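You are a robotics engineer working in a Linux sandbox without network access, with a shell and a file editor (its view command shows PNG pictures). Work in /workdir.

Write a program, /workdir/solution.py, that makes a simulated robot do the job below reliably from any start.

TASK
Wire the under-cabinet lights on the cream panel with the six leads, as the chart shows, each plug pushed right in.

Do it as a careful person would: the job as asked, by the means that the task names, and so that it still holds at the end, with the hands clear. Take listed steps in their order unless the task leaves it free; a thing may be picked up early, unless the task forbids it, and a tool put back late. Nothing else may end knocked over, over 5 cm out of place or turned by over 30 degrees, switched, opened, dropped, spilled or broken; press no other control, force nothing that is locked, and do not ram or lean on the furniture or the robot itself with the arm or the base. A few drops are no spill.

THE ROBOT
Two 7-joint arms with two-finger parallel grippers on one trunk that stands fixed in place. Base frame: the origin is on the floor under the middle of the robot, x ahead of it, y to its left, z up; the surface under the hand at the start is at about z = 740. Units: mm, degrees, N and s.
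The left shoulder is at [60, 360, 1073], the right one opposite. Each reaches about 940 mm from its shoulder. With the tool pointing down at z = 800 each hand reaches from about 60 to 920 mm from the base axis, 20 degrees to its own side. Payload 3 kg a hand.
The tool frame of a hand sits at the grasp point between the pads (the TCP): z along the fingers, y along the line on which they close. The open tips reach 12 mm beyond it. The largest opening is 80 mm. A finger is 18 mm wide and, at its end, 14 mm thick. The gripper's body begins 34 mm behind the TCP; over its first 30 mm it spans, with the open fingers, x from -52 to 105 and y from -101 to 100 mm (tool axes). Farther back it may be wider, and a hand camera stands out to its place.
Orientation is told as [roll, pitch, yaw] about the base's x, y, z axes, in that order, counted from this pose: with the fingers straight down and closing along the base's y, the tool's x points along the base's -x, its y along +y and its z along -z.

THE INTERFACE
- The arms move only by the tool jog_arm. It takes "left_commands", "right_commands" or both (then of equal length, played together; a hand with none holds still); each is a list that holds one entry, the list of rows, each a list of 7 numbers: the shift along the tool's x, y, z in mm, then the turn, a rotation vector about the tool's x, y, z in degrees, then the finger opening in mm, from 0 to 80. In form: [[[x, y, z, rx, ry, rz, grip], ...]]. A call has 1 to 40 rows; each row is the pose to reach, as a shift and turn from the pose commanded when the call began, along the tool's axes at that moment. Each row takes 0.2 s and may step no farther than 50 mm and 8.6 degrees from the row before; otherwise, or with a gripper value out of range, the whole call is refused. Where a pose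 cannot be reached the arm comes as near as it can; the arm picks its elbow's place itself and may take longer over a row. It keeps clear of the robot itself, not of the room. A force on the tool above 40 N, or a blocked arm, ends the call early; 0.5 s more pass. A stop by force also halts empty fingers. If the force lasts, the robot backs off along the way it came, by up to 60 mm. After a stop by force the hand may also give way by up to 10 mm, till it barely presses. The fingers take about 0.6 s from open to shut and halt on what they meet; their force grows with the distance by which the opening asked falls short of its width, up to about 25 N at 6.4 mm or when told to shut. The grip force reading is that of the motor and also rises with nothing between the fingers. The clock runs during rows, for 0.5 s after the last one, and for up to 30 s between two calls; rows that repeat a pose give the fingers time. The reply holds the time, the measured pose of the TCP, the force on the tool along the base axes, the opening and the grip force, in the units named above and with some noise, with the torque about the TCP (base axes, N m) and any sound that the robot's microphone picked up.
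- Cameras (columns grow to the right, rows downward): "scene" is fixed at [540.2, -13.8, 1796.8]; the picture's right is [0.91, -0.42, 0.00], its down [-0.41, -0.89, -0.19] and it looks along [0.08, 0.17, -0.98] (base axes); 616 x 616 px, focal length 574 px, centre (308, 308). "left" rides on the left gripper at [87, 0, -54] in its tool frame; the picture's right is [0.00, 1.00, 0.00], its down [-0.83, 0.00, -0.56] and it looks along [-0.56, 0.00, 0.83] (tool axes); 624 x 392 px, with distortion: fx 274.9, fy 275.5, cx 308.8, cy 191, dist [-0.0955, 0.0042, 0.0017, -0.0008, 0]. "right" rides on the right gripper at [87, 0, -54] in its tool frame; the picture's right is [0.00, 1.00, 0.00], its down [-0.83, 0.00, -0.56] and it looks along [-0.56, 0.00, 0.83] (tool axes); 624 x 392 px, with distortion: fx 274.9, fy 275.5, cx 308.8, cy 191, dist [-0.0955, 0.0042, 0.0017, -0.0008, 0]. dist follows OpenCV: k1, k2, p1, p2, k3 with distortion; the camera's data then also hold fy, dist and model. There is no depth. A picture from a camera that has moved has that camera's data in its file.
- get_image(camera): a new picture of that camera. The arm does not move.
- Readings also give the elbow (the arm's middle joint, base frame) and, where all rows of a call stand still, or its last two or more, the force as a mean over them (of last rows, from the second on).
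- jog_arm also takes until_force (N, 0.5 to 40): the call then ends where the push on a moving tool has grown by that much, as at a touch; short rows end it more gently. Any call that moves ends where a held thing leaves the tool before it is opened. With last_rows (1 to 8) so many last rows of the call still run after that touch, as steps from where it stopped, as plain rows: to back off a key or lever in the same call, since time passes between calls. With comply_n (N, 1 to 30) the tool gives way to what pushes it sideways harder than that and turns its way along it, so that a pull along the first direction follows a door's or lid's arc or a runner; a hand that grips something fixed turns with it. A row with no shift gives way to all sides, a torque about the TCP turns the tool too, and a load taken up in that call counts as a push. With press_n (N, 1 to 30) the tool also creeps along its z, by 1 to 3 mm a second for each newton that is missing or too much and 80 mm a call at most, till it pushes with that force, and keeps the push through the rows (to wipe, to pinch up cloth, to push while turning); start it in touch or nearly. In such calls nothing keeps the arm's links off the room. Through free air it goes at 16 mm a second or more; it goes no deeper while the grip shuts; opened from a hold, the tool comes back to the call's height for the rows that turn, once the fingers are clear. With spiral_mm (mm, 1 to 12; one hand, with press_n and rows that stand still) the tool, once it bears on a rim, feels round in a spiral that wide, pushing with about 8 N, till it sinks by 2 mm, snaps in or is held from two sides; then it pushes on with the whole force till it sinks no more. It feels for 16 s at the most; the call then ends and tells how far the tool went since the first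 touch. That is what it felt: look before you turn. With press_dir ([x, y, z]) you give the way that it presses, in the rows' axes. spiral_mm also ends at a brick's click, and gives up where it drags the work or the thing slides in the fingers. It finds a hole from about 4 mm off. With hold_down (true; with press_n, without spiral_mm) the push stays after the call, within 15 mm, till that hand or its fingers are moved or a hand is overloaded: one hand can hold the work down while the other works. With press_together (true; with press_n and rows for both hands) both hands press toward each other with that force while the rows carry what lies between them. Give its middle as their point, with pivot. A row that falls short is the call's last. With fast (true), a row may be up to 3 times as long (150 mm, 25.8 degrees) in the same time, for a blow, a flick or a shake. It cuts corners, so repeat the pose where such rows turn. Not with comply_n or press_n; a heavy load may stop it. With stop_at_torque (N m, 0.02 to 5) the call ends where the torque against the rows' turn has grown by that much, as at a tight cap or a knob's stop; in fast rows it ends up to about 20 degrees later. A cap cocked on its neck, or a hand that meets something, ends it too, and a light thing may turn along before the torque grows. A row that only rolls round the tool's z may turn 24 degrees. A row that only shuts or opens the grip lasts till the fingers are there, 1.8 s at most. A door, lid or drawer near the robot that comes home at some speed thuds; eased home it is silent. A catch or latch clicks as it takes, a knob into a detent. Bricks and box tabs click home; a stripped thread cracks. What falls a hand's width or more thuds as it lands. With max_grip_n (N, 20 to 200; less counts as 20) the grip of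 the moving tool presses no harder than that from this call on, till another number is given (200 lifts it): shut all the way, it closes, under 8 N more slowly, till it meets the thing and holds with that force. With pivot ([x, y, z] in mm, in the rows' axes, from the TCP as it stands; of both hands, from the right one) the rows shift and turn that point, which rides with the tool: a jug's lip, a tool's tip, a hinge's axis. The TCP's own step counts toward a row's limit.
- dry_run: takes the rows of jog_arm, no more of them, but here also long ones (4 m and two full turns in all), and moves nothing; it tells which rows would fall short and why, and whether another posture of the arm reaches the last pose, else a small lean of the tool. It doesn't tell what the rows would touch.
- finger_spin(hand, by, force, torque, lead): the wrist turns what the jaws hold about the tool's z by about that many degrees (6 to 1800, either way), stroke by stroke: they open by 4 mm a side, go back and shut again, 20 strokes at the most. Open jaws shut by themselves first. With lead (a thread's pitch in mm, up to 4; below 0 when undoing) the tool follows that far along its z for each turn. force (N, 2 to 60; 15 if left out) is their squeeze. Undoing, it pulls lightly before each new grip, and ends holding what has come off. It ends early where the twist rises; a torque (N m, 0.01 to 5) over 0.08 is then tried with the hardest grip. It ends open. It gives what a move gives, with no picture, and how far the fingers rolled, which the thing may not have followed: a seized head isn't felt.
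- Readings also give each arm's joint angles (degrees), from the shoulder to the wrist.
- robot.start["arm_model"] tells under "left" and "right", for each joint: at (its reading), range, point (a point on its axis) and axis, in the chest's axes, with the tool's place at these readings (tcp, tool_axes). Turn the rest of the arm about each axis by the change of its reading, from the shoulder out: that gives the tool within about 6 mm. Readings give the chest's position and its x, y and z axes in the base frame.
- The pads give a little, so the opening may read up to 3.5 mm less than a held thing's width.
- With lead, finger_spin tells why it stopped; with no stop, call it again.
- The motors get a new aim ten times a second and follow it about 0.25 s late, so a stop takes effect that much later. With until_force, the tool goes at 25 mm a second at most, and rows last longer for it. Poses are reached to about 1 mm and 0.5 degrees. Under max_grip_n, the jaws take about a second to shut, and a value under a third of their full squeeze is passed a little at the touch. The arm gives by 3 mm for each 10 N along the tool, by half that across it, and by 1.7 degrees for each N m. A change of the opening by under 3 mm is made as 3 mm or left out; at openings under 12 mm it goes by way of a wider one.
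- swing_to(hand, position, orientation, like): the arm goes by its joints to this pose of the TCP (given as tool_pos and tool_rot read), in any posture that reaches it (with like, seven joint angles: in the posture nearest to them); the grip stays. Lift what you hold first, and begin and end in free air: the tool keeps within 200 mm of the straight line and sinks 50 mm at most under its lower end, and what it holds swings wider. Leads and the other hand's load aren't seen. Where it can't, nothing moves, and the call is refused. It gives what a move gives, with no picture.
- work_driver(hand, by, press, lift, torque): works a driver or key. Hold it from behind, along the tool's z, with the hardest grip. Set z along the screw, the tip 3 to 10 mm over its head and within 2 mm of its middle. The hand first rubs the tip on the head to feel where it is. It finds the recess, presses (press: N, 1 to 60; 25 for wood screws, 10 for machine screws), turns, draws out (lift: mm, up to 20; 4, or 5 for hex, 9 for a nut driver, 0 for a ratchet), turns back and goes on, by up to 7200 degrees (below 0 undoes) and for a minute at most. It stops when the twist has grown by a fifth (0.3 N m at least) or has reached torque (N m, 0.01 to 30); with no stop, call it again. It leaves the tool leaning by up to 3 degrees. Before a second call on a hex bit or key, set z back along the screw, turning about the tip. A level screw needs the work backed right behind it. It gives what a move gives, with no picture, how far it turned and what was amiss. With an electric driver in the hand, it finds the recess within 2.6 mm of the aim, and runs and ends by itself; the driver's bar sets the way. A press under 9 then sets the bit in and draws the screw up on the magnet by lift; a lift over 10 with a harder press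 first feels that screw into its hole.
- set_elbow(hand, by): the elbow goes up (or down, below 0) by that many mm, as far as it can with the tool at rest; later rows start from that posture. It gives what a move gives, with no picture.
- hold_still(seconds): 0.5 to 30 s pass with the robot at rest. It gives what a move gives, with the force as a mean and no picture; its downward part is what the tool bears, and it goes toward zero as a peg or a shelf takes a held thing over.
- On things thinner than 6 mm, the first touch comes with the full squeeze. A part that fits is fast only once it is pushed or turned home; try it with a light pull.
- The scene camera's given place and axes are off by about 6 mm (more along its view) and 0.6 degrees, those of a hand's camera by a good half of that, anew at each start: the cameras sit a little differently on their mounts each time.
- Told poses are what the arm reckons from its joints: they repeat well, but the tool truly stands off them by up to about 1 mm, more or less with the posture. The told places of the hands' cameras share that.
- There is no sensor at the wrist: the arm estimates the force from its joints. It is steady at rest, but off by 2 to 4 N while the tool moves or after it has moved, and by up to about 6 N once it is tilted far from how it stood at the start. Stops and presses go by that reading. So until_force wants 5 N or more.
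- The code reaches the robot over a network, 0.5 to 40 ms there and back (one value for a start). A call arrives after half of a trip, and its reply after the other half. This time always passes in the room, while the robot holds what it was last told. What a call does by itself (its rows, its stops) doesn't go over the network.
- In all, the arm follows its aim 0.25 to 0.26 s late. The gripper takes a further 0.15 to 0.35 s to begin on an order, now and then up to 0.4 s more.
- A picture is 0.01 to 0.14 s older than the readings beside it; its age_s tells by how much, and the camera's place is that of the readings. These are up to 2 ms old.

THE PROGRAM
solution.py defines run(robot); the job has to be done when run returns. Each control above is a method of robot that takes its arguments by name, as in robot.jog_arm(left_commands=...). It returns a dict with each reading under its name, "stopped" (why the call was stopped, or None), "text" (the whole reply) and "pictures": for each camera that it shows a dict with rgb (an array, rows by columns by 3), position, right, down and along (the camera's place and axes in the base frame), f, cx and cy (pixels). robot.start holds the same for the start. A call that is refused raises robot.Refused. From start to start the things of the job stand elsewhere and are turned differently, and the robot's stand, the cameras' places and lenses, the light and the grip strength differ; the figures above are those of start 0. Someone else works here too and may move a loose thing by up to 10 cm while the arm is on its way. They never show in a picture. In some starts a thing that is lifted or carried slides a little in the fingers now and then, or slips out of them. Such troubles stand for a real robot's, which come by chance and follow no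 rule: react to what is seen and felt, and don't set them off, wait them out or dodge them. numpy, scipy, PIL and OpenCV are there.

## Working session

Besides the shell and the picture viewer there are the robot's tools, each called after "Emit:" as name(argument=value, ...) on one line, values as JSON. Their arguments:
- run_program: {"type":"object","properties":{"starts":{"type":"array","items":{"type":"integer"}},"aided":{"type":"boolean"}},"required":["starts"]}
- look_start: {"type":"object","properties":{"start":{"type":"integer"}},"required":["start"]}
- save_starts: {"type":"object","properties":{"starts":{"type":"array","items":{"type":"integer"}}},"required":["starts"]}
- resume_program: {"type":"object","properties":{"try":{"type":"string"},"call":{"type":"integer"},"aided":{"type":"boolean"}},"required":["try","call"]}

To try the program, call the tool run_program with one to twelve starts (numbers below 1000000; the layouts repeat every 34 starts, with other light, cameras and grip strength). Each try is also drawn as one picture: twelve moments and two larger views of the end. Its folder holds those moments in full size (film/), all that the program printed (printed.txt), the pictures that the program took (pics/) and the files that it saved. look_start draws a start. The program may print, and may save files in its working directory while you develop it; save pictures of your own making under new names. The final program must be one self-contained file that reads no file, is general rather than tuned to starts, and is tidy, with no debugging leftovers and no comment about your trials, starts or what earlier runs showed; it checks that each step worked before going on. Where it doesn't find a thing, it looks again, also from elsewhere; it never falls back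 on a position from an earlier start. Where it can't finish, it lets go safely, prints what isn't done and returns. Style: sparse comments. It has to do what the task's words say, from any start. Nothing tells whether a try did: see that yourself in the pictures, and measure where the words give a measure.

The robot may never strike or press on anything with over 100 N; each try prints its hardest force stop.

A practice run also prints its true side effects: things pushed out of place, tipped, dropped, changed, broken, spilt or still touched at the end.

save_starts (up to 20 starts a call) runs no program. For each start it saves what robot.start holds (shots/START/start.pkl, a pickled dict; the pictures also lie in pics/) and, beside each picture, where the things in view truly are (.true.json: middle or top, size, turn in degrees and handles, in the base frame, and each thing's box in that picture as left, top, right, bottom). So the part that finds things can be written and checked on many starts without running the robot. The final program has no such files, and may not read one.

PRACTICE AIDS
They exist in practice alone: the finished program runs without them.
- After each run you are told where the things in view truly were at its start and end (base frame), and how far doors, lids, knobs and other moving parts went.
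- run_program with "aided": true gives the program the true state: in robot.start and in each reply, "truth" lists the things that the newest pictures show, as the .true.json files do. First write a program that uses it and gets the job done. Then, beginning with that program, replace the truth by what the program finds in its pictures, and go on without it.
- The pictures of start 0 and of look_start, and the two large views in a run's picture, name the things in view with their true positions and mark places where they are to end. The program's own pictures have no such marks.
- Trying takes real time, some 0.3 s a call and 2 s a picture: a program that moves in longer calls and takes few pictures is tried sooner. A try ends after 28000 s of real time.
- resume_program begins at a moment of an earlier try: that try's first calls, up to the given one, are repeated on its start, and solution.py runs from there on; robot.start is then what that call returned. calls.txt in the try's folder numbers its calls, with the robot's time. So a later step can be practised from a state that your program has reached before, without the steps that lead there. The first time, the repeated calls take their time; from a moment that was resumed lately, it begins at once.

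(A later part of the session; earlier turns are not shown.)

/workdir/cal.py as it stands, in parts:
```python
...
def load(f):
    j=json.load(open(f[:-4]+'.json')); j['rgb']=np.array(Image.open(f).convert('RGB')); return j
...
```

```bash
cd /workdir && cat src/4_plan.py src/2_vision.py
```

```text
def shell(outline_xz, y0, y1, pitch=7):
    """Points on the sides of a prism of the tool's frame."""
    corners = np.array(outline_xz, float)
    ring = np.concatenate([np.linspace(a, b, 2 + int(length(b - a) / pitch))[:-1] for a, b in zip(corners, np.roll(corners, -1, 0))])
    return np.array([(x, y, z) for x, z in ring for y in np.linspace(y0, y1, 2 + int(abs(y1 - y0) / pitch))])


PALM = np.concatenate([
    shell([(-23, -35), (23, -35), (31, -60), (31, -95), (-31, -95), (-31, -60)], -101, 101, 10),
    shell([(-52, -45), (-30, -45), (-30, -83), (-52, -83)], -18, 18),
    shell([(97, -47), (108, -67), (90, -81), (28, -100), (28, -88), (77, -61)], -12, 12),
    shell([(-45, -100), (45, -100), (45, -170), (-45, -170)], -35, 35, 14),
])


def hand_points(opening):
    finger = np.concatenate([shell([(-9, 12), (9, 12), (9, -8), (-9, -8)], 0, 14, 6),
                             shell([(-9, -8), (9, -8), (10, -35), (-10, -35)], 8, 26, 9)]) + [0, opening / 2, 0]
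    return np.concatenate([PALM, finger, finger * [1, -1, 1]])


def clearance(tool, opening, boxes):
    """Least gap between the hand and the boxes; the fingertips may come nearer than the rest."""
    local = hand_points(opening)
    points, bonus = tool.place(local), 3.0 * (local[:, 2] > 0)
    near = [(frame, half) for frame, half in boxes if box_distance(frame.local(tool.origin), half) < 190]
    return min([20, *((box_distance(frame.local(points), half) + bonus).min() for frame, half in near)])


@dataclass
class Grasp:
    angle: float  # between the fingers and the plug's nose
    back: float  # of the TCP behind the body's front face
    skew: float = 0  # of the hand against the plug, which the pads turn square
    flip: bool = False  # the camera on the cord's side

    @property
    def opening(self):
        return OPEN + abs(self.skew) / 4

    def tool(self, plug):
        nose = turn(UP * self.skew) @ plug.axes[:, 0]
        up = unit(UP - nose * nose[2])
        c, s = heading(self.angle)[:2]
        x, z = (s * nose + c * up) * (-1 if self.flip else 1), c * nose - s * up
        height = 12 * s + 9 * abs(c) - (3 if is_flat(plug) else 4)
        return Frame(plug.origin + (BODY[0] - self.back) * nose + height * up, np.column_stack([x, np.cross(z, x), z]))


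def is_flat(plug):
    return abs(plug.axes[2, 1]) > abs(plug.axes[2, 2])


def width(plug):
    return 2 * BODY[2 if is_flat(plug) else 1]


def resting(point, yaw, flat, floor):
    """The frame of a plug that lies on a level surface."""
    return Frame([*point[:2], floor + BODY[1 if flat else 2]], turn(UP * yaw) @ turn([90 * flat, 0, 0]))


def squeezed(tool, plug):
    """The plug's frame in the tool's, once the pads have centred and squared it."""
    hold = tool.inverse() @ plug
    nose, across = unit(hold.axes[:, 0] * [1, 0, 1]), np.array([0.0, 1.0, 0.0])
    side = np.cross(across, nose) if is_flat(plug) else across
    return Frame(hold.origin * [1, 0, 1], np.column_stack([nose, side, np.cross(nose, side)]))


def seated(hold, mouth, lean):
    """The tool's frame with the held plug home in a socket, leaning toward the bearing `lean`."""
    nose, across = hold.axes[:, 0], np.array([0.0, 1.0, 0.0])
    toward = unit(np.cross(across, nose))
    axes = np.column_stack([-UP, heading(lean), np.cross(-UP, heading(lean))]) @ np.array([nose, toward, np.cross(nose, toward)])
    return Frame(mouth - axes @ hold.place([BODY[0], 0, 0]), axes)


@dataclass(eq=False)
class Plug:
    colour: str
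    frame: Frame
    mate: "Plug" = None
    socket: str = None
    laid: tuple = ()  # places where it has been put down
    missed: int = 0  # how often in a row it was dropped or not found


class View:
    """A picture with its camera; `mount` corrects the told place of the camera."""

    def __init__(self, picture, mount=np.zeros(6)):
        self.rgb = picture["rgb"].astype(np.float32)
        self.told = Frame(picture["position"], np.column_stack([picture[k] for k in ("right", "down", "along")]))
        self.eye = self.told.nudged(mount)
        self.focal = np.array([picture["f"], picture.get("fy", picture["f"])])
        self.centre = np.array([picture["cx"], picture["cy"]])
        self.dist = np.array(picture.get("dist", np.zeros(5)), float)

    def project(self, points, eye=None):
        p = (eye or self.eye).local(points)
        x, y = (np.clip(p[..., i] / np.maximum(p[..., 2], 1), -1.6, 1.6) for i in (0, 1))
        k1, k2, p1, p2, k3 = self.dist
        r = x * x + y * y
        s = 1 + r * (k1 + r * (k2 + r * k3))
        bent = [x * s + 2 * p1 * x * y + p2 * (r + 2 * x * x), y * s + p1 * (r + 2 * y * y) + 2 * p2 * x * y]
        return np.stack(bent, -1) * self.focal + self.centre

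    def rays(self, pixels):
        flat = cv2.undistortPoints(((pixels - self.centre) / self.focal)[:, None], np.eye(3), self.dist)[:, 0]
        return unit(np.column_stack([flat, np.ones(len(flat))])) @ self.eye.axes.T

    def sample(self, image, points):
        uv = self.project(points).astype(np.float32)
        return cv2.remap(image, uv[..., 0], uv[..., 1], cv2.INTER_LINEAR)

    def shows(self, points, margin=8):
        """Inside the picture, and above the rows that the fingers fill."""
        uv = self.project(points)
        limit = [self.rgb.shape[1] - margin, self.centre[1] + 0.24 * self.focal[1]]
        return (uv > margin).all(-1) & (uv < limit).all(-1)

    def tint(self, colour):
        """About 0 on wood, lit or shaded, and about 1 on a lead of this colour."""
        r, g, b = cv2.GaussianBlur(self.rgb, (0, 0), 0.5).transpose(2, 0, 1)
        wood = (r > 1.08 * g) & (r < 1.7 * g) & (g > 1.15 * b) & (g < 2.2 * b) & (r > 25)
        if wood.sum() < 500:
            return np.zeros_like(r)
        level = np.median(r[wood])
        if colour == "red":
            return (r - np.median(r[wood] / g[wood]) * g) / (0.6 * level)
        return (b - np.median(b[wood] / r[wood]) * r) / (0.5 * level)


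def grid(frame, xs, ys, z=0.0):
    """Points of a level plane of the frame; rows follow xs, columns ys."""
    x, y = np.meshgrid(xs, ys, indexing="ij")
    return frame.place(np.stack([x, y, np.full_like(x, z, dtype=float)], -1))


def find_panels(view):
    """Rough frames that the panel may have, from its yellow splitter and blue dimmer; the likeliest first."""
    points = grid(Frame([0, 0, TABLE_Z - TABLE], np.eye(3)), np.arange(300, 1100, 2), np.arange(-700, 800, 2))
    r, g, b = np.log(view.sample(cv2.GaussianBlur(view.rgb, (0, 0), 1), points) + 4).transpose(2, 0, 1)
    lit, sallow = g > np.log(40), 2.4 * g - 1.4 * r - b
    if not lit.any():
        return []
    yellow = lit & (sallow > np.median(sallow[lit]) + 0.11) & (r > g)
    blue = lit & (b - r > 0.11) & (b - r < 0.8) & (b > g)
    blobs = []
    for mask, long in ((yellow, 160), (blue, 130)):
        mask = cv2.morphologyEx(mask.astype(np.uint8), cv2.MORPH_CLOSE, np.ones((5, 5)))
        mask = cv2.morphologyEx(mask, cv2.MORPH_OPEN, np.ones((7, 7)))
        rects = [cv2.minAreaRect(c) for c in cv2.findContours(mask, cv2.RETR_EXTERNAL, cv2.CHAIN_APPROX_SIMPLE)[0]]
        blobs.append([points[round(v), round(u)] for (u, v), size, _ in rects
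                      if -25 < 2 * max(size) - long < 60 and 35 < 2 * min(size) < 115])
    apart, frames = DIMMER_MIDDLE[1] - SPLITTER_MIDDLE[1], []
    for splitter, dimmer in sorted(itertools.product(*blobs), key=lambda pair: abs(length(pair[1] - pair[0]) - apart)):
        angle = bearing(dimmer - splitter) - 90
        if abs(length(dimmer - splitter) - apart) < 25 and abs(angle) < 45:
            axes = turn(UP * angle)
            frames.append(Frame((splitter + dimmer) / 2 - axes @ [0, SPLITTER_MIDDLE[1] + apart / 2, 0], axes))
    return frames


class Tracker:
    """Follows the panel in the fixed camera's pictures by the directions of its edges."""
    CELL = 2

    def __init__(self, view, panel):
        self.frame = Frame(panel.origin.copy(), panel.axes)
        self.pattern = self.edges(view, self.frame, 0)

    def edges(self, view, frame, margin):
        xs, ys = (np.arange(low - 10 - margin, high + 10 + margin, self.CELL) for low, high in np.reshape(PANEL_EDGES, (2, 2)))
        r, g, b = np.log(view.sample(view.rgb, grid(frame, xs, ys, PANEL_TOP / 2)) + 8).transpose(2, 0, 1)
        slopes = np.stack([s for image in (g, 2 * (b - r)) for s in np.gradient(cv2.GaussianBlur(image, (0, 0), 1))], -1)
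        return (slopes / np.hypot(length(slopes), 0.03)[..., None]).astype(np.float32)

    def best_match(self, view, frame, margin, angles):
        options = []
        for turned in (frame.nudged([0, 0, 0, 0, 0, angle]) for angle in angles):
            match = cv2.matchTemplate(self.edges(view, turned, margin), self.pattern, cv2.TM_CCORR)
            shift = np.array(np.unravel_index(match.argmax(), match.shape)) * self.CELL - margin
            options.append((match.max(), turned.nudged([*shift, 0, 0, 0, 0])))
        return max(options, key=first)

    def motion(self, view):
        """How the panel has moved, or None if it lies where it lay, within its play."""
        before, still = self.frame, self.best_match(view, self.frame, 6, (-0.5, 0, 0.5))[0]
        for angles, needed in (([0], 0.4), (np.arange(-30, 31, 1.5), 0.2)):
            rough = self.best_match(view, before, 160, angles)[1]
            score, frame = self.best_match(view, rough, 10, np.arange(-1.5, 1.6, 0.25))
            if score > needed * (self.pattern ** 2).sum():
                if score < 1.2 * still:
                    break
                self.frame = frame
                return frame @ before.inverse()
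        return None


def find_hole(view, panel, name, gate, farthest=270):
    """Pixel of a socket's mouth within `gate` of where the panel's frame puts it, or None."""
    spot = Frame(socket_at(panel, name), panel.axes)
    sight = view.eye.origin - spot.origin
    if length(sight) > farthest or sight[2] < 0.3 * length(sight) or not view.shows(spot.origin):
        return None
    half, cell = np.array(HOLE[COLOUR[name]]) / 2, 0.25
    reach = np.ceil((half + 3) / cell)
    inner = grid(Frame(np.zeros(3), np.eye(3)), *(np.arange(-n, n + 1) * cell for n in reach))[..., :2]
    edge = box_distance(inner, half) if COLOUR[name] == "white" else length(inner) - half[0]
    shape = np.tanh(edge / 0.7).astype(np.float32)
    slack = int(gate / cell)
    patch = view.sample(view.rgb.max(2), grid(spot, *(np.arange(-n - slack, n + slack + 1) * cell for n in reach)))
    match = cv2.matchTemplate(patch, shape, cv2.TM_CCOEFF_NORMED)
    i, j = np.unravel_index(match.argmax(), match.shape)
    under = patch[i:i + shape.shape[0], j:j + shape.shape[1]]
    if match[i, j] < 0.8 or not 0 < min(i, j) <= max(i, j) < 2 * slack or under[edge < -1].mean() > 0.8 * under[edge > 1.5].mean():
        return None
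    peak = [k + (a - c) / (2 * (a - 2 * b + c)) for k, (a, b, c) in ((i, match[i - 1:i + 2, j]), (j, match[i, j - 1:j + 2]))]
    return view.project(spot.place([*((np.array(peak) - slack) * cell), 0]))


def fit_panel(views, panel, mount, gates, panel_slack, mount_slack):
    """Fits the panel (x, y, z, turn) and the camera's mount to the sockets in view."""
    x, errors = np.zeros(10), np.zeros((0, 2))

    def unpack(x):
        return panel.nudged([*x[:3], 0, 0, x[3]]), mount + x[4:]

    def misses(x):
        frame, fix = unpack(x)
        eyes = {view: view.told.nudged(fix) for view in views}
        return np.array([view.project(socket_at(frame, name), eyes[view]) - uv for view, name, uv in seen])

    for gate in gates:
        frame, fix = unpack(x)
        for view in views:
            view.eye = view.told.nudged(fix)
        seen = [(view, name, find_hole(view, frame, name, gate)) for view in views for name in SOCKETS]
        seen = [s for s in seen if s[2] is not None]
        if not seen:
            return panel, mount, []
        slack = np.r_[panel_slack, mount_slack]
        x = slack * least_squares(lambda w: np.r_[softened(misses(w * slack).ravel() / 0.3), w], x / slack).x
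        errors = length(misses(x))
    return *unpack(x), [name for (_, name, _), e in zip(seen, errors) if e < 1.5]


def softened(residuals):
    """Residuals whose squares grow only as the logarithm, so that outliers count little."""
    return np.sign(residuals) * np.sqrt(4 * np.log1p(residuals ** 2 / 4))


def plug_distance(points):
    """Signed distance to the body and its strain relief, in the plug's frame."""
    body = box_distance(points, BODY - ROUND) - ROUND
    back = -points[..., 0] - BODY[0]
    relief = np.maximum(length(points[..., 1:]) - 3.5 + back / 8, np.abs(back - 3) - 5)
    return np.minimum(body, relief)


def outline(view, plug, colour):
    """Rays through the edges that the lead's colour has around the plug."""
    corners = view.project(plug.place(list(itertools.product((-27, 20), (-13, 13), (-14, 14)))))
    low = np.maximum(corners.min(0), 0).astype(int)
    high = np.minimum(corners.max(0), view.rgb.shape[1::-1]).astype(int)
    if (high - low).min() < 8:
        return np.zeros((0, 3))
    crop = cv2.resize(view.tint(colour)[low[1]:high[1], low[0]:high[0]], None, fx=4, fy=4, interpolation=cv2.INTER_CUBIC)
    disc = cv2.getStructuringElement(cv2.MORPH_ELLIPSE, (17, 17))
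    top, bottom = cv2.dilate(crop, disc), cv2.erode(crop, disc)
    contours = cv2.findContours((crop > (top + bottom) / 2).astype(np.uint8), cv2.RETR_LIST, cv2.CHAIN_APPROX_NONE)[0]
    u, v = np.concatenate([np.zeros((0, 2), int), *(c[::4, 0] for c in contours)]).T
    sharp = (top[v, u] > 0.35) & (bottom[v, u] < 0.5 * top[v, u])
    sharp &= (np.minimum(u, v) > 0) & (u < crop.shape[1] - 1) & (v < crop.shape[0] - 1)
    pixels = (np.column_stack([u, v])[sharp] + 0.5) / 4 - 0.5 + low
    return view.rays(pixels) if len(pixels) else np.zeros((0, 3))


def fit_plug(views, plug, colour, slack, gates=(5, 2.5, 1.2)):
    """Fits the plug's shape to its outlines. Returns its frame and the worst view's share of matched outline."""
    rays = [outline(view, plug, colour) for view in views]
    eyes = np.concatenate([np.tile(view.eye.origin, (len(r), 1)) for view, r in zip(views, rays)])
    owner = np.concatenate([np.full(len(r), i) for i, r in enumerate(rays)])
    rays, slack, w = np.concatenate(rays), np.asarray(slack, float), np.zeros(6)
    if len(rays) < 20:
        return plug, 0.0

    def grazes(frame):
        """Where each ray comes nearest to the plug, and how near."""
        depth = ((frame.origin - eyes) * rays).sum(1)[:, None] + np.arange(-20, 20, 0.7)
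        points = eyes[:, None] + depth[..., None] * rays[:, None]
        gaps = plug_distance(frame.local(points))
        return points[np.arange(len(rays)), gaps.argmin(1)], gaps.min(1)

    for gate in np.repeat(gates, 2):
        frame = plug.nudged(w * slack)
        points, gaps = grazes(frame)
        x, across = frame.local(points)[:, 0], length(frame.local(points)[:, 1:])
        used = (np.abs(gaps) < gate) & (x > -20) & ((x < 12) | (across > 4.5))
        if used.sum() < 20:
            return plug, 0.0
        normals = np.stack([plug_distance(frame.local(points[used] + d)) - plug_distance(frame.local(points[used] - d))
                            for d in 0.7 * np.eye(3)], -1)
        normals = unit(normals - rays[used] * (normals * rays[used]).sum(1, keepdims=True) + 1e-9) @ frame.axes
        slopes = -np.column_stack([normals, np.radians(np.cross(frame.local(points[used]), normals))]) * slack
        weights = 1 / (0.3 * gate) / np.hypot(1, gaps[used] / (0.3 * gate))
        w = w + np.linalg.lstsq(np.r_[slopes * weights[:, None], np.eye(6)], np.r_[-gaps[used] * weights, -w], rcond=None)[0]
    frame = plug.nudged(w * slack)
    points, gaps = grazes(frame)
    on_body = (np.abs(gaps) < 0.6) & (np.abs(frame.local(points)[:, 0]) < 12)
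    return frame, min((on_body & (owner == i)).sum() / (0.85 * 48 * view.focal[0] / length(view.eye.origin - frame.origin))
                      for i, view in enumerate(views))


def panel_colour(views, panel):
    """The colour of the panel's bare middle strip, as a reference for white."""
    points = grid(panel, np.arange(-46, -36, 2), np.arange(-170, 340, 4), PANEL_TOP)
    return np.median(np.concatenate([view.sample(view.rgb, points)[view.shows(points)] for view in views]), 0)


def hidden_by_panel(view, panel):
    mask = np.zeros(view.rgb.shape[:2], np.uint8)
    for x0, x1, y0, y1, top in BLOCKS:
        cuts = np.linspace(y0 - 1.5, y1 + 1.5, 2 + int((y1 - y0) / 60))
        for ys in zip(cuts, cuts[1:]):
            uv = view.project(panel.place(list(itertools.product((x0 - 1.5, x1 + 1.5), ys, (max(top - 24, BOARD), top)))))
            cv2.fillConvexPoly(mask, cv2.convexHull(uv.round().astype(np.int32)), 1)
    return mask


def spot_plugs(view, panel, white):
    """Colours and rough frames of the plugs that lie beside the panel."""
    middle = panel.local(view.eye.origin + 230 * view.eye.axes[:, 2])
    points = grid(panel, np.arange(-330, 160.0), middle[1] + np.arange(-330, 330.0), BOARD + BODY[2])
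    sight = view.eye.origin - points
    good = view.shows(points) & (sight[..., 2] > 0.6 * length(sight))
    beside = view.sample(hidden_by_panel(view, panel), points) == 0
    r, g, b = view.sample(cv2.GaussianBlur(view.rgb, (0, 0), 0.6) / white.astype(np.float32), points).transpose(2, 0, 1)
    angles, found = np.arange(0, 360, 4), []
    spokes = np.array([heading(a)[:2] for a in angles])[:, None] * np.arange(14, 37)[:, None]
    for colour, mask in (("red", (r > 1.75 * g + 0.03)), ("white", (b > 0.85 * r + 0.01) & beside)):
        mask = (mask & good).astype(np.uint8)
        bodies = cv2.morphologyEx(mask, cv2.MORPH_OPEN, cv2.getStructuringElement(cv2.MORPH_ELLIPSE, (9, 9)))
        count, labels, stats, centres = cv2.connectedComponentsWithStats(bodies)
        soft = cv2.GaussianBlur(mask.astype(np.float32), (0, 0), 1.5)
        for k in range(1, count):
            j, i, wide, tall, area = stats[k]
            near = np.s_[max(i - 4, 0):i + tall + 4, max(j - 4, 0):j + wide + 4]
            if not 200 < area < 1000 or max(wide, tall) > 52 or not good[near].all():
                continue
            at = (centres[k][::-1] + spokes).astype(np.float32)
            cord = cv2.remap(soft, at[..., 1], at[..., 0], cv2.INTER_LINEAR).mean(1)
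            if cord.max() < 0.35:
                continue
            shade = np.percentile(r[labels == k], 80) / np.percentile(r[near][mask[near] == 0], 60)
            origin = points[round(centres[k][1]), round(centres[k][0])]
            found.append(("grey" if colour == "white" and shade < 1.53 else colour,
                          Frame(origin, panel.axes @ turn(UP * (angles[cord.argmax()] + 180)))))
    return found
```

```bash
cd /workdir && sed -n 1,300p src/5_job.py
```

```text
STATIONS = {  # x, y, z in the panel's frame, pitch, yaw
    "left": [(-50, 95, 115, 0, 0), (-25, 245, 80, 35, 90), (-40, 130, 110, -30, 0), (-25, -25, 80, 22, -90), (-10, -30, 110, -38, -90)],
    "right": [(-70, -155, 105, -10, 0), (-35, -195, 85, 12, -70), (-45, -200, 80, -3, 90), (-30, -230, 110, -38, 90)],
}
BIAS = (1.2, 1.2, 0, 2.4)
PUSH = np.array([-0.2, 0.0, -1.0])  # a loaded arm gives forward


class Job:
    def __init__(self, robot):
        self.robot = robot
        self.hands = self.left, self.right = Hand(robot, "left"), Hand(robot, "right")
        self.panel, self.tracker, self.plugs, self.active, self.views = None, None, [], None, []
        self.held, self.way_back, self.vantage = None, [], 1
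        self.jammed, self.unseen = set(), set()

    def level(self, height):
        return self.panel.origin[2] + height

    def use(self, hand):
        """Parks the other hand, and brings this one up with its elbow on top."""
        if self.active is not hand:
            if self.active:
                self.park(self.active)
            self.active = hand
            if hand.panel_z:
                self.panel.origin[2] = hand.panel_z
        hand.rise(TABLE_Z + 180)
        shoulder, _, roll, elbow = hand.read("joint angles")[:4]
        if abs(roll) > 40 or abs(shoulder) > 70 or elbow < 33 or hand.aim.origin[0] < 500:
            hand.rise(TABLE_Z + 250)
            hand.swing(np.array([620, 200 * hand.sign, TABLE_Z + 260]))

    def park(self, hand):
        spot = np.array([430, 430 * hand.sign, TABLE_Z + 260])
        hand.rise(TABLE_Z + 230)
        if not hand.go(pose(spot)):
            hand.swing(spot)

    def scene(self):
        return View(self.robot.get_image(camera="scene")["pictures"]["scene"])

    def overviews(self):
        for hand in self.hands:
            self.park(hand)
        yield self.scene()
        for hand, y in ((self.left, 250), (self.right, -100), (self.left, 500), (self.right, -400)):
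            self.use(hand)
            hand.go(pose([640, y, TABLE_Z + 260]), grip=80, rest=1)
            yield hand.look()

    def locate_panel(self):
        for view in self.overviews():
            for self.panel in find_panels(view)[:2]:
                self.step_back()
                self.tracker = Tracker(self.scene(), self.panel)
                if all(map(self.calibrate, self.hands)):
                    return
        raise Trouble("the panel was not found")

    def board_moved(self):
        """Tells whether someone has moved the board, and takes all known places along with it."""
        motion = self.tracker.motion(self.scene())
        if not motion:
            return False
        self.panel, self.way_back = motion @ self.panel, [motion @ frame for frame in self.way_back]
        for plug in self.plugs:
            plug.frame = motion @ plug.frame
        return True

    def tour(self, hand, stations):
        """Pictures from places in the panel's frame, taken again if the board was moved meanwhile."""
        for _ in range(3):
            self.use(hand)
            hand.rise(self.level(stations[0][2]))
            views = []
            for *origin, pitch, yaw in stations:
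                hand.go(self.panel @ pose(origin, 0, pitch, yaw), grip=80, rest=1)
                views.append(hand.look())
            if not self.board_moved():
                break
        return views

    def calibrate(self, hand):
        """Looks at the sockets from several sides, to learn the panel's place and the camera's mount."""
        views = self.tour(hand, STATIONS[hand.side])
        closer = [frame for frame in find_panels(views[0]) if length(frame.origin - self.panel.origin) < 40]
        for guess in [self.panel, *closer]:
            panel, mount, seen = fit_panel(views, guess, np.zeros(6), (11, 7, 4, 2), [10, 10, 0.3, 2], [3, 3, 6, .4, .4, .4])
            if len(seen) >= 2.5 * len(views):
                self.panel, hand.mount, hand.panel_z = panel, mount, panel.origin[2]
                hand.white = panel_colour(views, panel)
                return True
        return False

    def find_leads(self):
        """Finds the twelve plugs and pairs them."""
        for hand, x, y in ((self.right, -205, -220), (self.left, -205, 200), (self.left, -235, 0),
                           (self.right, -250, -330), (self.left, -250, 330), (self.left, -150, 100)):
            view, = self.tour(hand, [(x, y, 175, 10, 0)])
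            for colour, frame in spot_plugs(view, self.panel, hand.white):
                if all(length(frame.origin - p.frame.origin) > 18 for p in self.plugs):
                    self.plugs.append(Plug(colour, frame))
            if len(self.plugs) >= 12:
                break

        def misfit(pair):
            a, b = (p.frame for p in pair)
            span = a.place([-21, 0, 0]) - b.place([-21, 0, 0])
            return abs(length(span) - CORD) / 100 + length(unit(span) - a.axes[:, 0]) + length(unit(span) + b.axes[:, 0])

        for a, b in sorted(itertools.combinations(self.plugs, 2), key=misfit):
            if a.colour == b.colour and not a.mate and not b.mate:
                a.mate, b.mate = b, a
        self.plugs = [p for p in self.plugs if p.mate]

    def survey(self, hand, point):
        """Two pictures of a place."""
        self.use(hand)
        out = bearing(point - hand.shoulder)
        views = []
        for behind, aside, pitch in ((130, -45, -7), (60, 45, 6)):
            eye = np.array([*point[:2], self.level(195)]) - behind * heading(out) + aside * self.vantage * heading(out + 90)
            tools = [pose(eye, pitch=p, yaw=out).nudged([*-CAMERA, 0, 0, 0]) for p in np.linspace(pitch, -12, 4)]
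            hand.go(next((tool for tool in tools if hand.stretch(tool) < 700), tools[-1]), grip=OPEN, rest=1)
            views.append(hand.look())
        if self.board_moved():
            raise Trouble("the board has been moved")
        return views

    def refine(self, views, colour, frame, slack):
        """Fits a plug to the pictures; one that lies about level on the board is taken to rest on it."""
        frame, quality = fit_plug(views, frame, colour, slack)
        rest = resting(frame.origin, bearing(frame.axes[:, 0]), is_flat(frame), self.level(BOARD))
        if abs(rest.origin[2] - frame.origin[2]) < 2.8 and abs(frame.axes[2, 0]) < 0.15:
            free = [3, 0, 3, 0, 6, 0] if is_flat(frame) else [3, 3, 0, 0, 0, 6]
            rest, rest_quality = fit_plug(views, rest, colour, free)
            if rest_quality > max(0.5 * quality, 0.6):
                return rest, rest_quality
        return frame, quality

    def measure(self, views, colour, rough):
        """The likelier of the two ways that a plug can lie."""
        def score(fit):
            roll = np.degrees(np.arctan2(*sorted(np.abs(fit[0].axes[2, 1:]))))
            return fit[1] - roll / 50

        guesses = [resting(rough.origin, bearing(rough.axes[:, 0]), flat, self.level(BOARD)) for flat in (False, True)]
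        return max((self.refine(views, colour, guess, [6, 6, 6, 20, 11, 11]) for guess in guesses), key=score)

    def update(self, hand, views, wanted):
        """Brings the places of the loose plugs up to date. Returns those that were measured, and places worth a closer look."""
        missing, found, doubtful = [p for p in self.plugs if not p.socket], [], []
        for colour, rough in [spot for view in views[::-1] for spot in spot_plugs(view, self.panel, hand.white)]:
            same = [p for p in self.plugs if not p.socket and length(p.frame.origin - rough.origin) < 9]
            if same and length(same[0].frame.origin - wanted.frame.origin) > 60:
                missing = [p for p in missing if p is not same[0]]
            elif all(length(frame.origin - rough.origin) > 14 for _, frame in found):
                frame, quality = self.measure(views, colour, rough)
                if quality > 0.55:
                    found.append((colour, frame))
                elif (colour == "red") == (wanted.colour == "red"):
                    doubtful.append(rough.origin)
        cost = np.array([[np.sqrt(length(p.frame.origin - frame.origin)) + 6 * (not views[-1].shows(p.frame.origin))
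                          + 2 * (p.colour != colour) + 100 * ((p.colour == "red") != (colour == "red"))
                          for p in missing] for colour, frame in found]).reshape(len(found), len(missing))
        pairs = [(found[i][1], missing[j]) for i, j in zip(*linear_sum_assignment(cost)) if cost[i, j] < 50]
        for frame, plug in pairs:
            plug.frame, plug.missed = frame, 0
        return [plug for _, plug in pairs], doubtful

    def within_reach(self, hand, point):
        """This hand if it reaches the point, else the nearer one."""
        return hand if length((point - hand.shoulder)[:2]) < 770 else min(self.hands, key=lambda h: length(point - h.shoulder))

    def locate(self, hand, plug):
        """Looks for a plug, by this hand if it can; returns the hand that saw it."""
        sweep = [self.panel.place([-185, y, BOARD]) for y in range(-360, 361, 120)]
        places = [plug.frame.origin, *sorted(sweep, key=lambda point: length(point - plug.frame.origin))[:4]]
        for k, point in enumerate(places):
            looker = self.within_reach(hand, point)
            self.views = self.survey(looker, point)
            measured, doubtful = self.update(looker, self.views, plug)
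            if plug in measured:
                return looker
            fresh = [spot for spot in doubtful if all(length(spot - place) > 30 for place in places[:k + 1])]
            if len(places) < 8:
                places[k + 1:k + 1] = fresh[:1]
        plug.missed += 1
        raise Trouble(f"a {plug.colour} plug was not found")

    def obstacles(self, moved):
        """Boxes that the hand must not touch, and boxes around the cords that rise from the sockets."""
        def box(x0, x1, y0, y1, z1, z0=-80):
            return self.panel.nudged([(x0 + x1) / 2, (y0 + y1) / 2, (z0 + z1) / 2, 0, 0, 0]), np.array([x1 - x0, y1 - y0, z1 - z0]) / 2

        hard, soft = [box(*block) for block in BLOCKS] + [box(-600, 400, -900, 900, BOARD)], []
        for plug in self.plugs:
            if plug.socket:
                x, y = SOCKETS[plug.socket]
                hard += [box(x - 8, x + 8, y - 8, y + 8, 26, 0), box(x - 3, x + 3, y - 3, y + 3, 34, 0)]
                soft.append(box(x - 12, x + 12, y - 12, y + 12, 100, 34))
            elif plug is not moved:
                hard.append((plug.frame, BODY + [9, 1, 0]))
        return hard, soft

    def pose_cost(self, hand, tool, opening, obstacles):
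        stretch = hand.stretch(tool)
        if stretch > REACH or hand.twist(tool) > 155:
            return np.inf
        hard, soft = (clearance(tool, opening, boxes) for boxes in obstacles)
        return np.inf if hard < 1.5 else max(0, 7 - hard) ** 2 + max(0, 10 - soft) / 2 + max(0, stretch - 690) / 3

    def best_lean(self, hand, plug, hold, socket, obstacles):
        flat = abs(hold.axes[1, 2]) > 0.7
        leans = range(60, 271, 15) if plug.colour != "white" else [180] if flat else [90, 270]
        mouth, options = socket_at(self.panel, socket), []
        for lean in bearing(self.panel.axes[:, 0]) + np.array(leans):
            cost = self.pose_cost(hand, seated(hold, mouth, lean), 26 if flat else 22, obstacles)
            to_mate = heading(lean) @ unit(plug.mate.frame.origin - mouth)
            options.append((cost + 2 * to_mate + 2 + 8 * flat * to_mate ** 2, lean))
        return min(options)

    def socket_grasps(self, hand, plug, socket, obstacles):
        """The grasps that leave room at the socket, each with its cost."""
        options = []
        least = 33 - np.degrees(np.arcsin(plug.frame.axes[2, 0]))  # a flatter hand would press a rising cord down
        for angle, back in itertools.product((36, 38, 41, 45, 50), (21, 24)):
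            hold = squeezed(Grasp(angle, back).tool(plug.frame), plug.frame)
            cost = self.best_lean(hand, plug, hold, socket, obstacles)[0] + abs(angle - 42) / 4 + (back - 21) / 2
            options.append((cost + np.clip(least - angle, 0, 12), Grasp(angle, back)))
        return sorted((option for option in options if option[0] < np.inf), key=first)

    def best_grasp(self, hand, frame, grasps, obstacles, skews=(0, -12, 12, -24, 24)):
        best = np.inf, None
        for cost, grasp in sorted(((cost + skew ** 2 / 50, replace(grasp, skew=skew)) for cost, grasp in grasps for skew in skews), key=first):
            if cost < best[0]:
                best = min(best, (cost + self.pose_cost(hand, grasp.tool(frame), grasp.opening, obstacles), grasp), key=first)
        return best

    def free_places(self, plug):
        """Places on the board where the plug's springy cord would let it lie, clear of the other leads; each with its cost."""
        anchor, others = plug.mate.frame.origin, [p for p in self.plugs if not p.socket and p not in (plug, plug.mate)]
        for angle in range(0, 360, 3):
            frame = resting(anchor + (SPAN if plug.mate.socket else CORD + 25) * heading(angle), angle + CURL * bool(plug.mate.socket),
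                            is_flat(plug.frame), self.level(BOARD))
            x, y, _ = self.panel.local(frame.origin)
            if -245 < x < -120 and abs(y) < 395:
                line = frame.place([[along, 0, 0] for along in (25, 0, -25, -50)])[:, :2]
                gap = min([40, *(segment_distance(line, p.frame.place([25, 0, 0])[:2], p.mate.frame.origin[:2]).min() for p in others)])
                again = sum(length(frame.origin - place) < 20 for place in plug.laid)
                yield (40 - gap) / 2 + length(frame.origin - plug.frame.origin) / 40 + 12 * again, frame

    def plan_move(self, hand, mover, plug, grasps, obstacles):
        """How `mover` takes the plug from above, and where it lays it for `hand`."""
        steep = [((90 - angle) / 5 + 10 * flip, Grasp(angle, 15, 0, flip)) for angle in (90, 70, 55) for flip in (False, True)]
        steep = [(cost + self.pose_cost(mover, grasp.tool(plug.frame), OPEN, obstacles), grasp) for cost, grasp in steep]
        best = np.inf, None, None
        for cost, frame in sorted(self.free_places(plug), key=first):
            for bend in (-6, 6):
                if cost < best[0]:
                    cost += self.best_grasp(hand, Frame(frame.origin, turn(UP * bend) @ frame.axes), grasps, obstacles)[0] / 2
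            if cost < best[0]:
                extra, lift = self.best_grasp(mover, frame, steep, obstacles, skews=(0,))
                best = min(best, (cost + extra / 2, lift, frame), key=first)
        return best

    def see(self, hand, plug, views):
        """Measures the plug once more, with a new picture."""
        frame, quality = self.refine([*views, hand.look()], plug.colour, plug.frame, [4, 4, 4, 10, 8, 8])
        if quality < 0.5:
            raise Trouble("the plug is no longer where it was")
        plug.frame = frame

    def pick(self, hand, plug, grasp, slack=1.3):
        above = grasp.tool(plug.frame).shifted(45 * UP)
        if not hand.go(above.shifted(80 * UP), above, grip=grasp.opening, rest=1):
            raise Trouble("the plug is out of reach")
        self.see(hand, plug, self.views)
        if not hand.go(grasp.tool(plug.frame).shifted(15 * UP), step=15, grip=grasp.opening - 19 + width(plug.frame), rest=1):
            raise Trouble("the plug is out of reach")
        return self.take(hand, plug, grasp.tool(plug.frame), slack)

    def take(self, hand, plug, tool, slack):
        """Closes on the plug, whose width must be right within `slack`, and lifts it; returns its frame in the tool's."""
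        if not hand.move(tool, step=4, rest=1, until_force=10) and length(hand.tool.origin - tool.origin) > 2.5:
            raise Trouble("the fingers met something on the way down")
        hand.move(grip=0, rest=1)
        if hand.read("opening") < 10 or abs(hand.read("opening") + 0.7 - width(plug.frame)) > slack:
            raise Trouble(f"the fingers closed to {hand.read('opening'):.1f} mm")
        hold = squeezed(hand.tool, plug.frame)
        self.held, self.way_back = plug, [tool.shifted(70 * UP), tool]
        hand.go(hand.aim.shifted(40 * UP), step=15, rest=1)
        return hold

    def put_down(self, hand, tool):
        hand.go(tool.shifted(30 * UP), step=20, rest=1)
        hand.move(tool, step=3, rest=1, until_force=9)
        hand.move(grip=hand.read("opening") + 12, rest=1)
        self.held = None
```

```bash
cd /workdir && sed -n 300,570p src/5_job.py
```

```text
        self.held = None

    def move_plug(self, hand, plug, lift, frame, detour=()):
        self.pick(hand, plug, lift, slack=8)
        tool = lift.tool(frame)
        if detour and not hand.move(*(Frame(point, tool.axes) for point in detour), step=5, swing=4, until_force=15):
            raise Trouble("the lead has caught on something")
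        hand.go(tool.shifted(35 * UP), step=25)
        self.put_down(hand, tool)
        plug.frame, plug.laid = frame, (*plug.laid, frame.origin)
        hand.rise(self.level(140))

    def drag(self, hand, plug, obstacles):
        """Slides a plug that the fingers cannot get around toward a free place, under their shut tips."""
        top = np.array([*plug.frame.origin[:2], self.level(BOARD) + TIP[2] + 2 * BODY[1 if is_flat(plug.frame) else 2]])
        tools = [pose(top, yaw=bearing(top - hand.shoulder) + angle) for angle in (0, -45, 45, -90, 90)]
        cost, tool = min(((self.pose_cost(hand, tool, 0, obstacles), tool) for tool in tools), key=first)
        places = [place for place in self.free_places(plug) if length(place[1].origin - plug.frame.origin) > 35]
        if cost == np.inf or not places or self.panel.local(top)[0] > PANEL_EDGES[0]:
            return self.tow(plug)
        way = 40 * unit((min(places, key=first)[1].origin - top) * [1, 1, 0])
        hand.go(tool.shifted(120 * UP), tool.shifted(15 * UP), step=25, grip=0, rest=2)
        if not hand.move(tool.shifted(-7 * UP), step=1.5, rest=1, until_force=6):
            hand.move(rest=2, press_n=7)
            hand.move(hand.aim.shifted(way), step=4, rest=1, press_n=7)
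            hand.aim, plug.frame = hand.tool, plug.frame.shifted(way)
        hand.rise(self.level(140))

    def tow(self, plug):
        """Draws a stray plug back onto the board by the other end of its lead."""
        mate = plug.mate
        if mate.socket:
            raise Trouble(f"a {plug.colour} plug lies where it cannot be taken")
        hand = self.locate(self.left, mate)
        y, y_mate = (self.panel.local(p.frame.origin)[1] for p in (plug, mate))
        plug.frame = resting(self.panel.place([-175, min(y, 30) if y_mate > y else max(y, -30), 0]), 0, False, self.level(BOARD))
        cost, lift, frame = self.plan_move(hand, hand, mate, [(0, Grasp(90, 15))], self.obstacles(mate))
        if cost == np.inf:
            raise Trouble("no room to take either end of the lead")
        out = -self.panel.axes[:, 0]
        arc = [plug.frame.origin + CORD * way + 110 * UP for way in (out, unit(out + frame.axes[:, 0]))]
        self.move_plug(hand, mate, lift, frame, arc)

    def check_hold(self, hand, plug, hold):
        """Looks at the plug between the pads; returns its frame in the tool's, as the camera sees it."""
        slack = [3, 1, 1, 0.1, 3, 1] if abs(hold.axes[1, 1]) > 0.7 else [3, 1, 1, 0.1, 1, 3]
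        frame, quality = fit_plug([hand.look()], hand.tool @ hold, plug.colour, slack)
        seen = hand.tool.inverse() @ frame
        slid = hold.local(seen.origin)[0]
        if quality < 0.35 or abs(slid) > 5 or seen.axes[:, 0] @ hold.axes[:, 0] < 0.985:
            raise Trouble("the plug has shifted between the fingers")
        return hold.shifted(slid * hold.axes[:, 0] + np.clip(seen.origin * [0, 1, 0], -1.2, 1.2))

    def sight(self, hand, seat):
        """Comes down toward the socket and measures the panel anew, for it has some play; tells whether a socket showed."""
        views = []
        for height in (75, 40):
            if not hand.go(seat.shifted(height * UP), step=20, rest=2):
                raise Trouble("the socket is out of reach")
            views.append(hand.look())
        self.panel, _, seen = fit_panel(views, self.panel, hand.mount, (11, 6, 3), [5, 5, 0.5, 0.3], np.full(6, 1e-3))
        return bool(seen)

    def push(self, hand, seat, limit, until_snap=False):
        """Pushes ever harder up to the limit, and gives way sideways, since a side load wedges the plug."""
        across = seat.axes[:, 1]
        along = np.cross(across, UP)
        for _ in range(12):
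            force, off = hand.read("contact_force"), hand.tool.origin - seat.origin
            if force[2] > limit or (until_snap and "snap" in hand.heard) or length(force) > 35 or off[2] < -4 or length(off[:2]) > 9:
                break
            side = across * (hand.load @ across) + along * (hand.load @ along - np.clip(hand.load @ along, -3, 3))
            hand.move(hand.aim.shifted(0.25 * side + PUSH * np.clip((37 - length(force)) / 5, 1.2, 4)), step=1.5, rest=1)
        return "snap" in hand.heard

    def push_home(self, hand, seat, lean, nose):
        """Feels for the hole and pushes the plug in, rocking it where it jams; tells whether it snapped in."""
        def height():
            return hand.tool.origin[2] - seat.origin[2]

        hand.go(seat.shifted((nose + 8) * UP), step=12, rest=2)
        hand.heard = ""
        hand.move(seat.shifted(-3 * UP), step=1.5, until_force=7)
        if height() > 5:
            hand.jog([hand.aim] * 5, press_n=15, spiral_mm=4, press_dir=(-UP @ hand.aim.axes).tolist())
            hand.aim = hand.tool
            if not hand.reply["stopped"]:
                hand.ease()
        found, tilt_axis = hand.tool.origin, heading(lean + 90)
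        drift = (found - seat.origin) @ heading(lean)
        back = -np.sign(drift) or -1
        for shift in (back * np.clip(abs(drift) - 2.5, 0, 5), 4 * back, -4 * back, 7 * back):
            place = found + shift * heading(lean) + UP * (hand.tool.origin[2] - found[2] - 4 * (abs(shift) > 3))
            hand.move(Frame(place, turn(tilt_axis * min(0.8 * shift, 0.2 * shift)) @ seat.axes), step=2, swing=1.5, rest=1)
            if self.push(hand, seat, 31 if height() < 7 else 20, until_snap=True) or not -3 < height() < 7:
                break
        hand.move(hand.tool)
        return "snap" in hand.heard

    def press(self, hand, seat, socket):
        """Presses on the standing plug's shoulders, astride its cord; tells whether it is right in."""
        shoulder = socket_at(self.panel, socket) + 2 * BODY[0] * UP
        across = seat.axes[:, 1]
        shoulder += across * ((hand.tool.origin - shoulder) @ across)
        home = Frame(shoulder - seat.axes @ TIP, seat.axes)
        hand.move(hand.tool, grip=hand.read("opening") + 11, rest=1)
        hand.go(home.shifted(7.5 * UP), step=5, swing=2, rest=1)
        hand.go(home.shifted(6.5 * UP), grip=8, rest=2)
        hand.move(home.shifted(-5 * UP), step=1.5, rest=1, until_force=8)
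        for rock in (0, 3, -3, 6, -6):
            if rock:
                hand.move(Frame(hand.tool.origin + rock / 2 * unit(np.cross(across, UP)), turn(across * rock) @ seat.axes), step=2, swing=2)
            snapped = self.push(hand, home, 29)
            height = hand.tool.origin[2] - home.origin[2]
            if height < (1.8 if snapped else -3):
                break
        hand.move(hand.tool.shifted(3 * UP), step=3, rest=1)
        hand.move(grip=22, rest=1)
        return snapped and height < 1.8

    def insert(self, hand, plug, hold, socket, tries):
        hold = self.check_hold(hand, plug, hold)
        cost, lean = self.best_lean(hand, plug, hold, socket, self.obstacles(plug))
        if cost == np.inf:
            raise Trouble("no room to insert the plug as it is held")
        hover = seated(hold, socket_at(self.panel, socket), lean).shifted(75 * UP)
        stage = Frame(self.panel.place([-125, *self.panel.local(hover.origin)[1:]]), hover.axes)
        hand.go(hand.aim.shifted(30 * UP), stage, step=25)
        self.way_back.insert(0, stage)
        if self.board_moved():
            raise Trouble("the board has been moved")
        if not self.sight(hand, hover.shifted(-75 * UP)) and socket not in self.unseen:
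            self.unseen.add(socket)
            raise Trouble("the socket is not where it was")
        self.trail(plug.mate, hover.origin)
        # A miss toward the lean puts the load under the pads, where it does not cock the plug.
        seat = seated(hold, socket_at(self.panel, socket) + BIAS[tries % len(BIAS)] * heading(lean), lean)
        if not self.push_home(hand, seat, lean, NOSE[plug.colour]):
            hand.ease()
            slipped = hand.tool.origin[2] < seat.origin[2] - 1
            if not (slipped and tries > 1) and hand.move(hand.aim.shifted(25 * UP), step=1.5, until_force=12):
                raise Trouble("the plug did not go in")
        plug.socket, plug.frame, self.held = socket, hand.tool @ hold, None
        if not self.press(hand, seat, socket):
            self.jammed.add(socket)
        hand.go(hand.aim.nudged([0, 0, -35, 0, 0, 0]), step=15)
        hand.rise(self.level(170))

    def trail(self, plug, point):
        """Expects a loose plug to have followed its mate toward the point."""
        pull = (plug.frame.origin - point) * [1, 1, 0]
        if not plug.socket and length(pull) > SPAN:
            plug.frame = plug.frame.shifted(pull * (SPAN / length(pull) - 1))

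    def let_go(self, hand):
        """Lays a held plug back where it was taken, opens the fingers and lifts the hand."""
        with suppress(Trouble):
            if self.held and hand.read("opening") > 5:
                *way, tool = self.way_back
                if len(way) > 1:
                    hand.go(hand.at_height(way[0].origin[2]), *way, step=20)
                self.put_down(hand, tool)
        if self.held:
            self.held.frame = Frame([*hand.tool.origin[:2], self.held.frame.origin[2]], self.held.frame.axes)
            self.held.missed, self.held = 1, None
        hand.move(grip=max(hand.grip, OPEN), rest=1)
        with suppress(Trouble):
            hand.rise(TABLE_Z + 180)

    def choose(self, socket):
        """The free end of the partner socket's lead; else a plug that fell on the panel; else the nearest lead's left end."""
        for plug in self.plugs:
            if plug.socket == PARTNER[socket]:
                return plug.mate
        unused = [p for p in self.plugs if p.colour == COLOUR[socket] and not p.socket and not p.mate.socket]
        if not unused:
            raise Trouble(f"no {COLOUR[socket]} lead was found")
        for plug in unused:
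            if self.panel.local(plug.frame.origin)[0] > PANEL_EDGES[0]:
                return plug
        plug = max(unused, key=lambda p: self.panel.local((p.frame.origin + p.mate.frame.origin) / 2)[0])
        return max(plug, plug.mate, key=lambda p: self.panel.local(p.frame.origin)[1])

    def hand_for(self, plug, socket):
        """The hand on the socket's side, unless only the other one has room there."""
        hands = self.hands[::-1] if socket.endswith("PUCK") else self.hands
        return next((hand for hand in hands if self.socket_grasps(hand, plug, socket, self.obstacles(plug))), hands[0])

    def attempt(self, socket, tries):
        """Plugs the socket, or lays its plug where that can be done."""
        plug = self.choose(socket)
        if plug.missed > 1 and not plug.mate.socket:
            plug.missed = 0
            return self.tow(plug)
        hand = self.hand_for(plug, socket)
        mover = self.locate(hand, plug)
        obstacles = self.obstacles(plug)
        grasps = self.socket_grasps(hand, plug, socket, obstacles)
        cost, grasp = self.best_grasp(hand, plug.frame, grasps, obstacles) if mover is hand else (np.inf, None)
        stuck = tries % 3 == 2
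        if cost > 15 + 10 * tries or stuck:
            better, lift, frame = self.plan_move(hand, mover, plug, grasps, obstacles)
            if better + 5 < cost + 25 * stuck:
                return self.move_plug(mover, plug, lift, frame)
        if cost == np.inf:
            return self.drag(mover, plug, obstacles)
        self.insert(hand, plug, self.pick(hand, plug, grasp), socket, tries)

    def connect(self):
        """Works on the first open socket; after a mishap it steps back for a clear look at the board."""
        tries = dict.fromkeys(ORDER, 0)
        while socket := next((s for s in ORDER if s not in self.filled() and tries[s] < 12), None):
            try:
                self.attempt(socket, tries[socket])
            except (Trouble, self.robot.Refused) as trouble:
                print(f"{socket}: {trouble}")
                self.step_back()
                self.board_moved()
                self.vantage *= -1
            tries[socket] += 1

    def step_back(self):
        if self.active:
            self.let_go(self.active)
            with suppress(Trouble):
                self.park(self.active)

    def filled(self):
        return {plug.socket for plug in self.plugs}

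    def inspect(self):
        """Looks along the panel; a socket whose hole shows has lost its plug."""
        for hand, y in ((self.left, 190), (self.left, -20), (self.right, -210)):
            view, = self.tour(hand, [(-90, y, 200, 0, 0)])
            for plug in self.plugs:
                if plug.socket and find_hole(view, self.panel, plug.socket, 5, 360) is not None:
                    plug.socket, plug.frame = None, resting(self.panel.place([-150, SOCKETS[plug.socket][1], 0]), 0, False, self.level(BOARD))

    def work(self):
        self.locate_panel()
        self.find_leads()
        for _ in range(2):
            self.connect()
            self.inspect()
            if self.filled() >= set(ORDER):
                break

    def finish(self):
        self.step_back()
        for socket in ORDER:
            if socket not in self.filled():
                print(f"Not done: {socket} has no plug.")
            elif socket in self.jammed:
                print(f"Not done: the plug in {socket} did not snap home.")


def run(robot):
    job = Job(robot)
    try:
        job.work()
    except Exception as trouble:
        print(f"Stopped: {trouble}")
    job.finish()
```

```bash
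cd /workdir && cat > q5.py <<'E'
import pickle, sys, numpy as np
ev = pickle.load(open(f"runs/{sys.argv[1]}/ev.pkl", "rb"))
last = None
for e in ev:
    if e[0] == "pic" and e[4] and e[2] == "scene":
        d = {t["name"]: t for t in e[4]}
        b = [(n, np.round(t.get("centre", t.get("top", 0))).tolist(), t.get("turn")) for n, t in d.items() if "board" in n or "panel" in n or "mat" in n]
        if b != last: print(e[1], b)
        last = b
E
python3 q5.py 037_start126; ls runs/037_start126 runs/037_start126/film; sed -n 95,145p runs/037_start126/calls.txt | cut -c1-160
```

```text
3 []
runs/037_start126:
calls.txt
ev.pkl
film
film.png
log.txt
pics
printed.txt
solution.py

runs/037_start126/film:
00_0s.png
01_772s.png
02_1132s.png
03_1394s.png
04_1530s.png
05_1719s.png
06_1845s.png
07_1872s.png
08_1902s.png
09_1930s.png
10_1977s.png
11_1993s.png
95 137.7 s get_image
96 139.1 s jog_arm
97 140.0 s jog_arm
98 140.9 s jog_arm
99 144.6 s jog_arm
100 144.6 s get_image
101 148.0 s swing_to
102 150.7 s jog_arm
103 150.7 s get_image
104 152.2 s jog_arm
105 152.2 s get_image
106 152.2 s get_image
107 153.7 s jog_arm
108 157.3 s jog_arm
109 159.9 s swing_to
110 162.0 s jog_arm
111 162.1 s get_image
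112 163.4 s jog_arm
113 163.4 s get_image
114 163.5 s get_image
115 166.8 s jog_arm
116 166.8 s get_image
117 168.3 s jog_arm
118 169.8 s jog_arm
119 171.1 s jog_arm
120 172.5 s jog_arm
121 177.0 s jog_arm
122 181.5 s jog_arm
123 186.1 s jog_arm
124 190.6 s jog_arm
125 195.1 s jog_arm
126 199.7 s jog_arm
127 201.6 s jog_arm
128 204.3 s jog_arm
129 205.2 s jog_arm
130 208.2 s jog_arm
131 209.5 s jog_arm
132 211.0 s jog_arm
133 211.0 s get_image
134 212.0 s jog_arm
135 215.1 s jog_arm
136 217.7 s swing_to
137 220.0 s jog_arm
138 220.0 s get_image
139 221.5 s jog_arm
140 221.6 s get_image
141 221.6 s get_image
142 224.3 s jog_arm
143 225.0 s jog_arm
144 225.9 s jog_arm
145 228.7 s jog_arm
```

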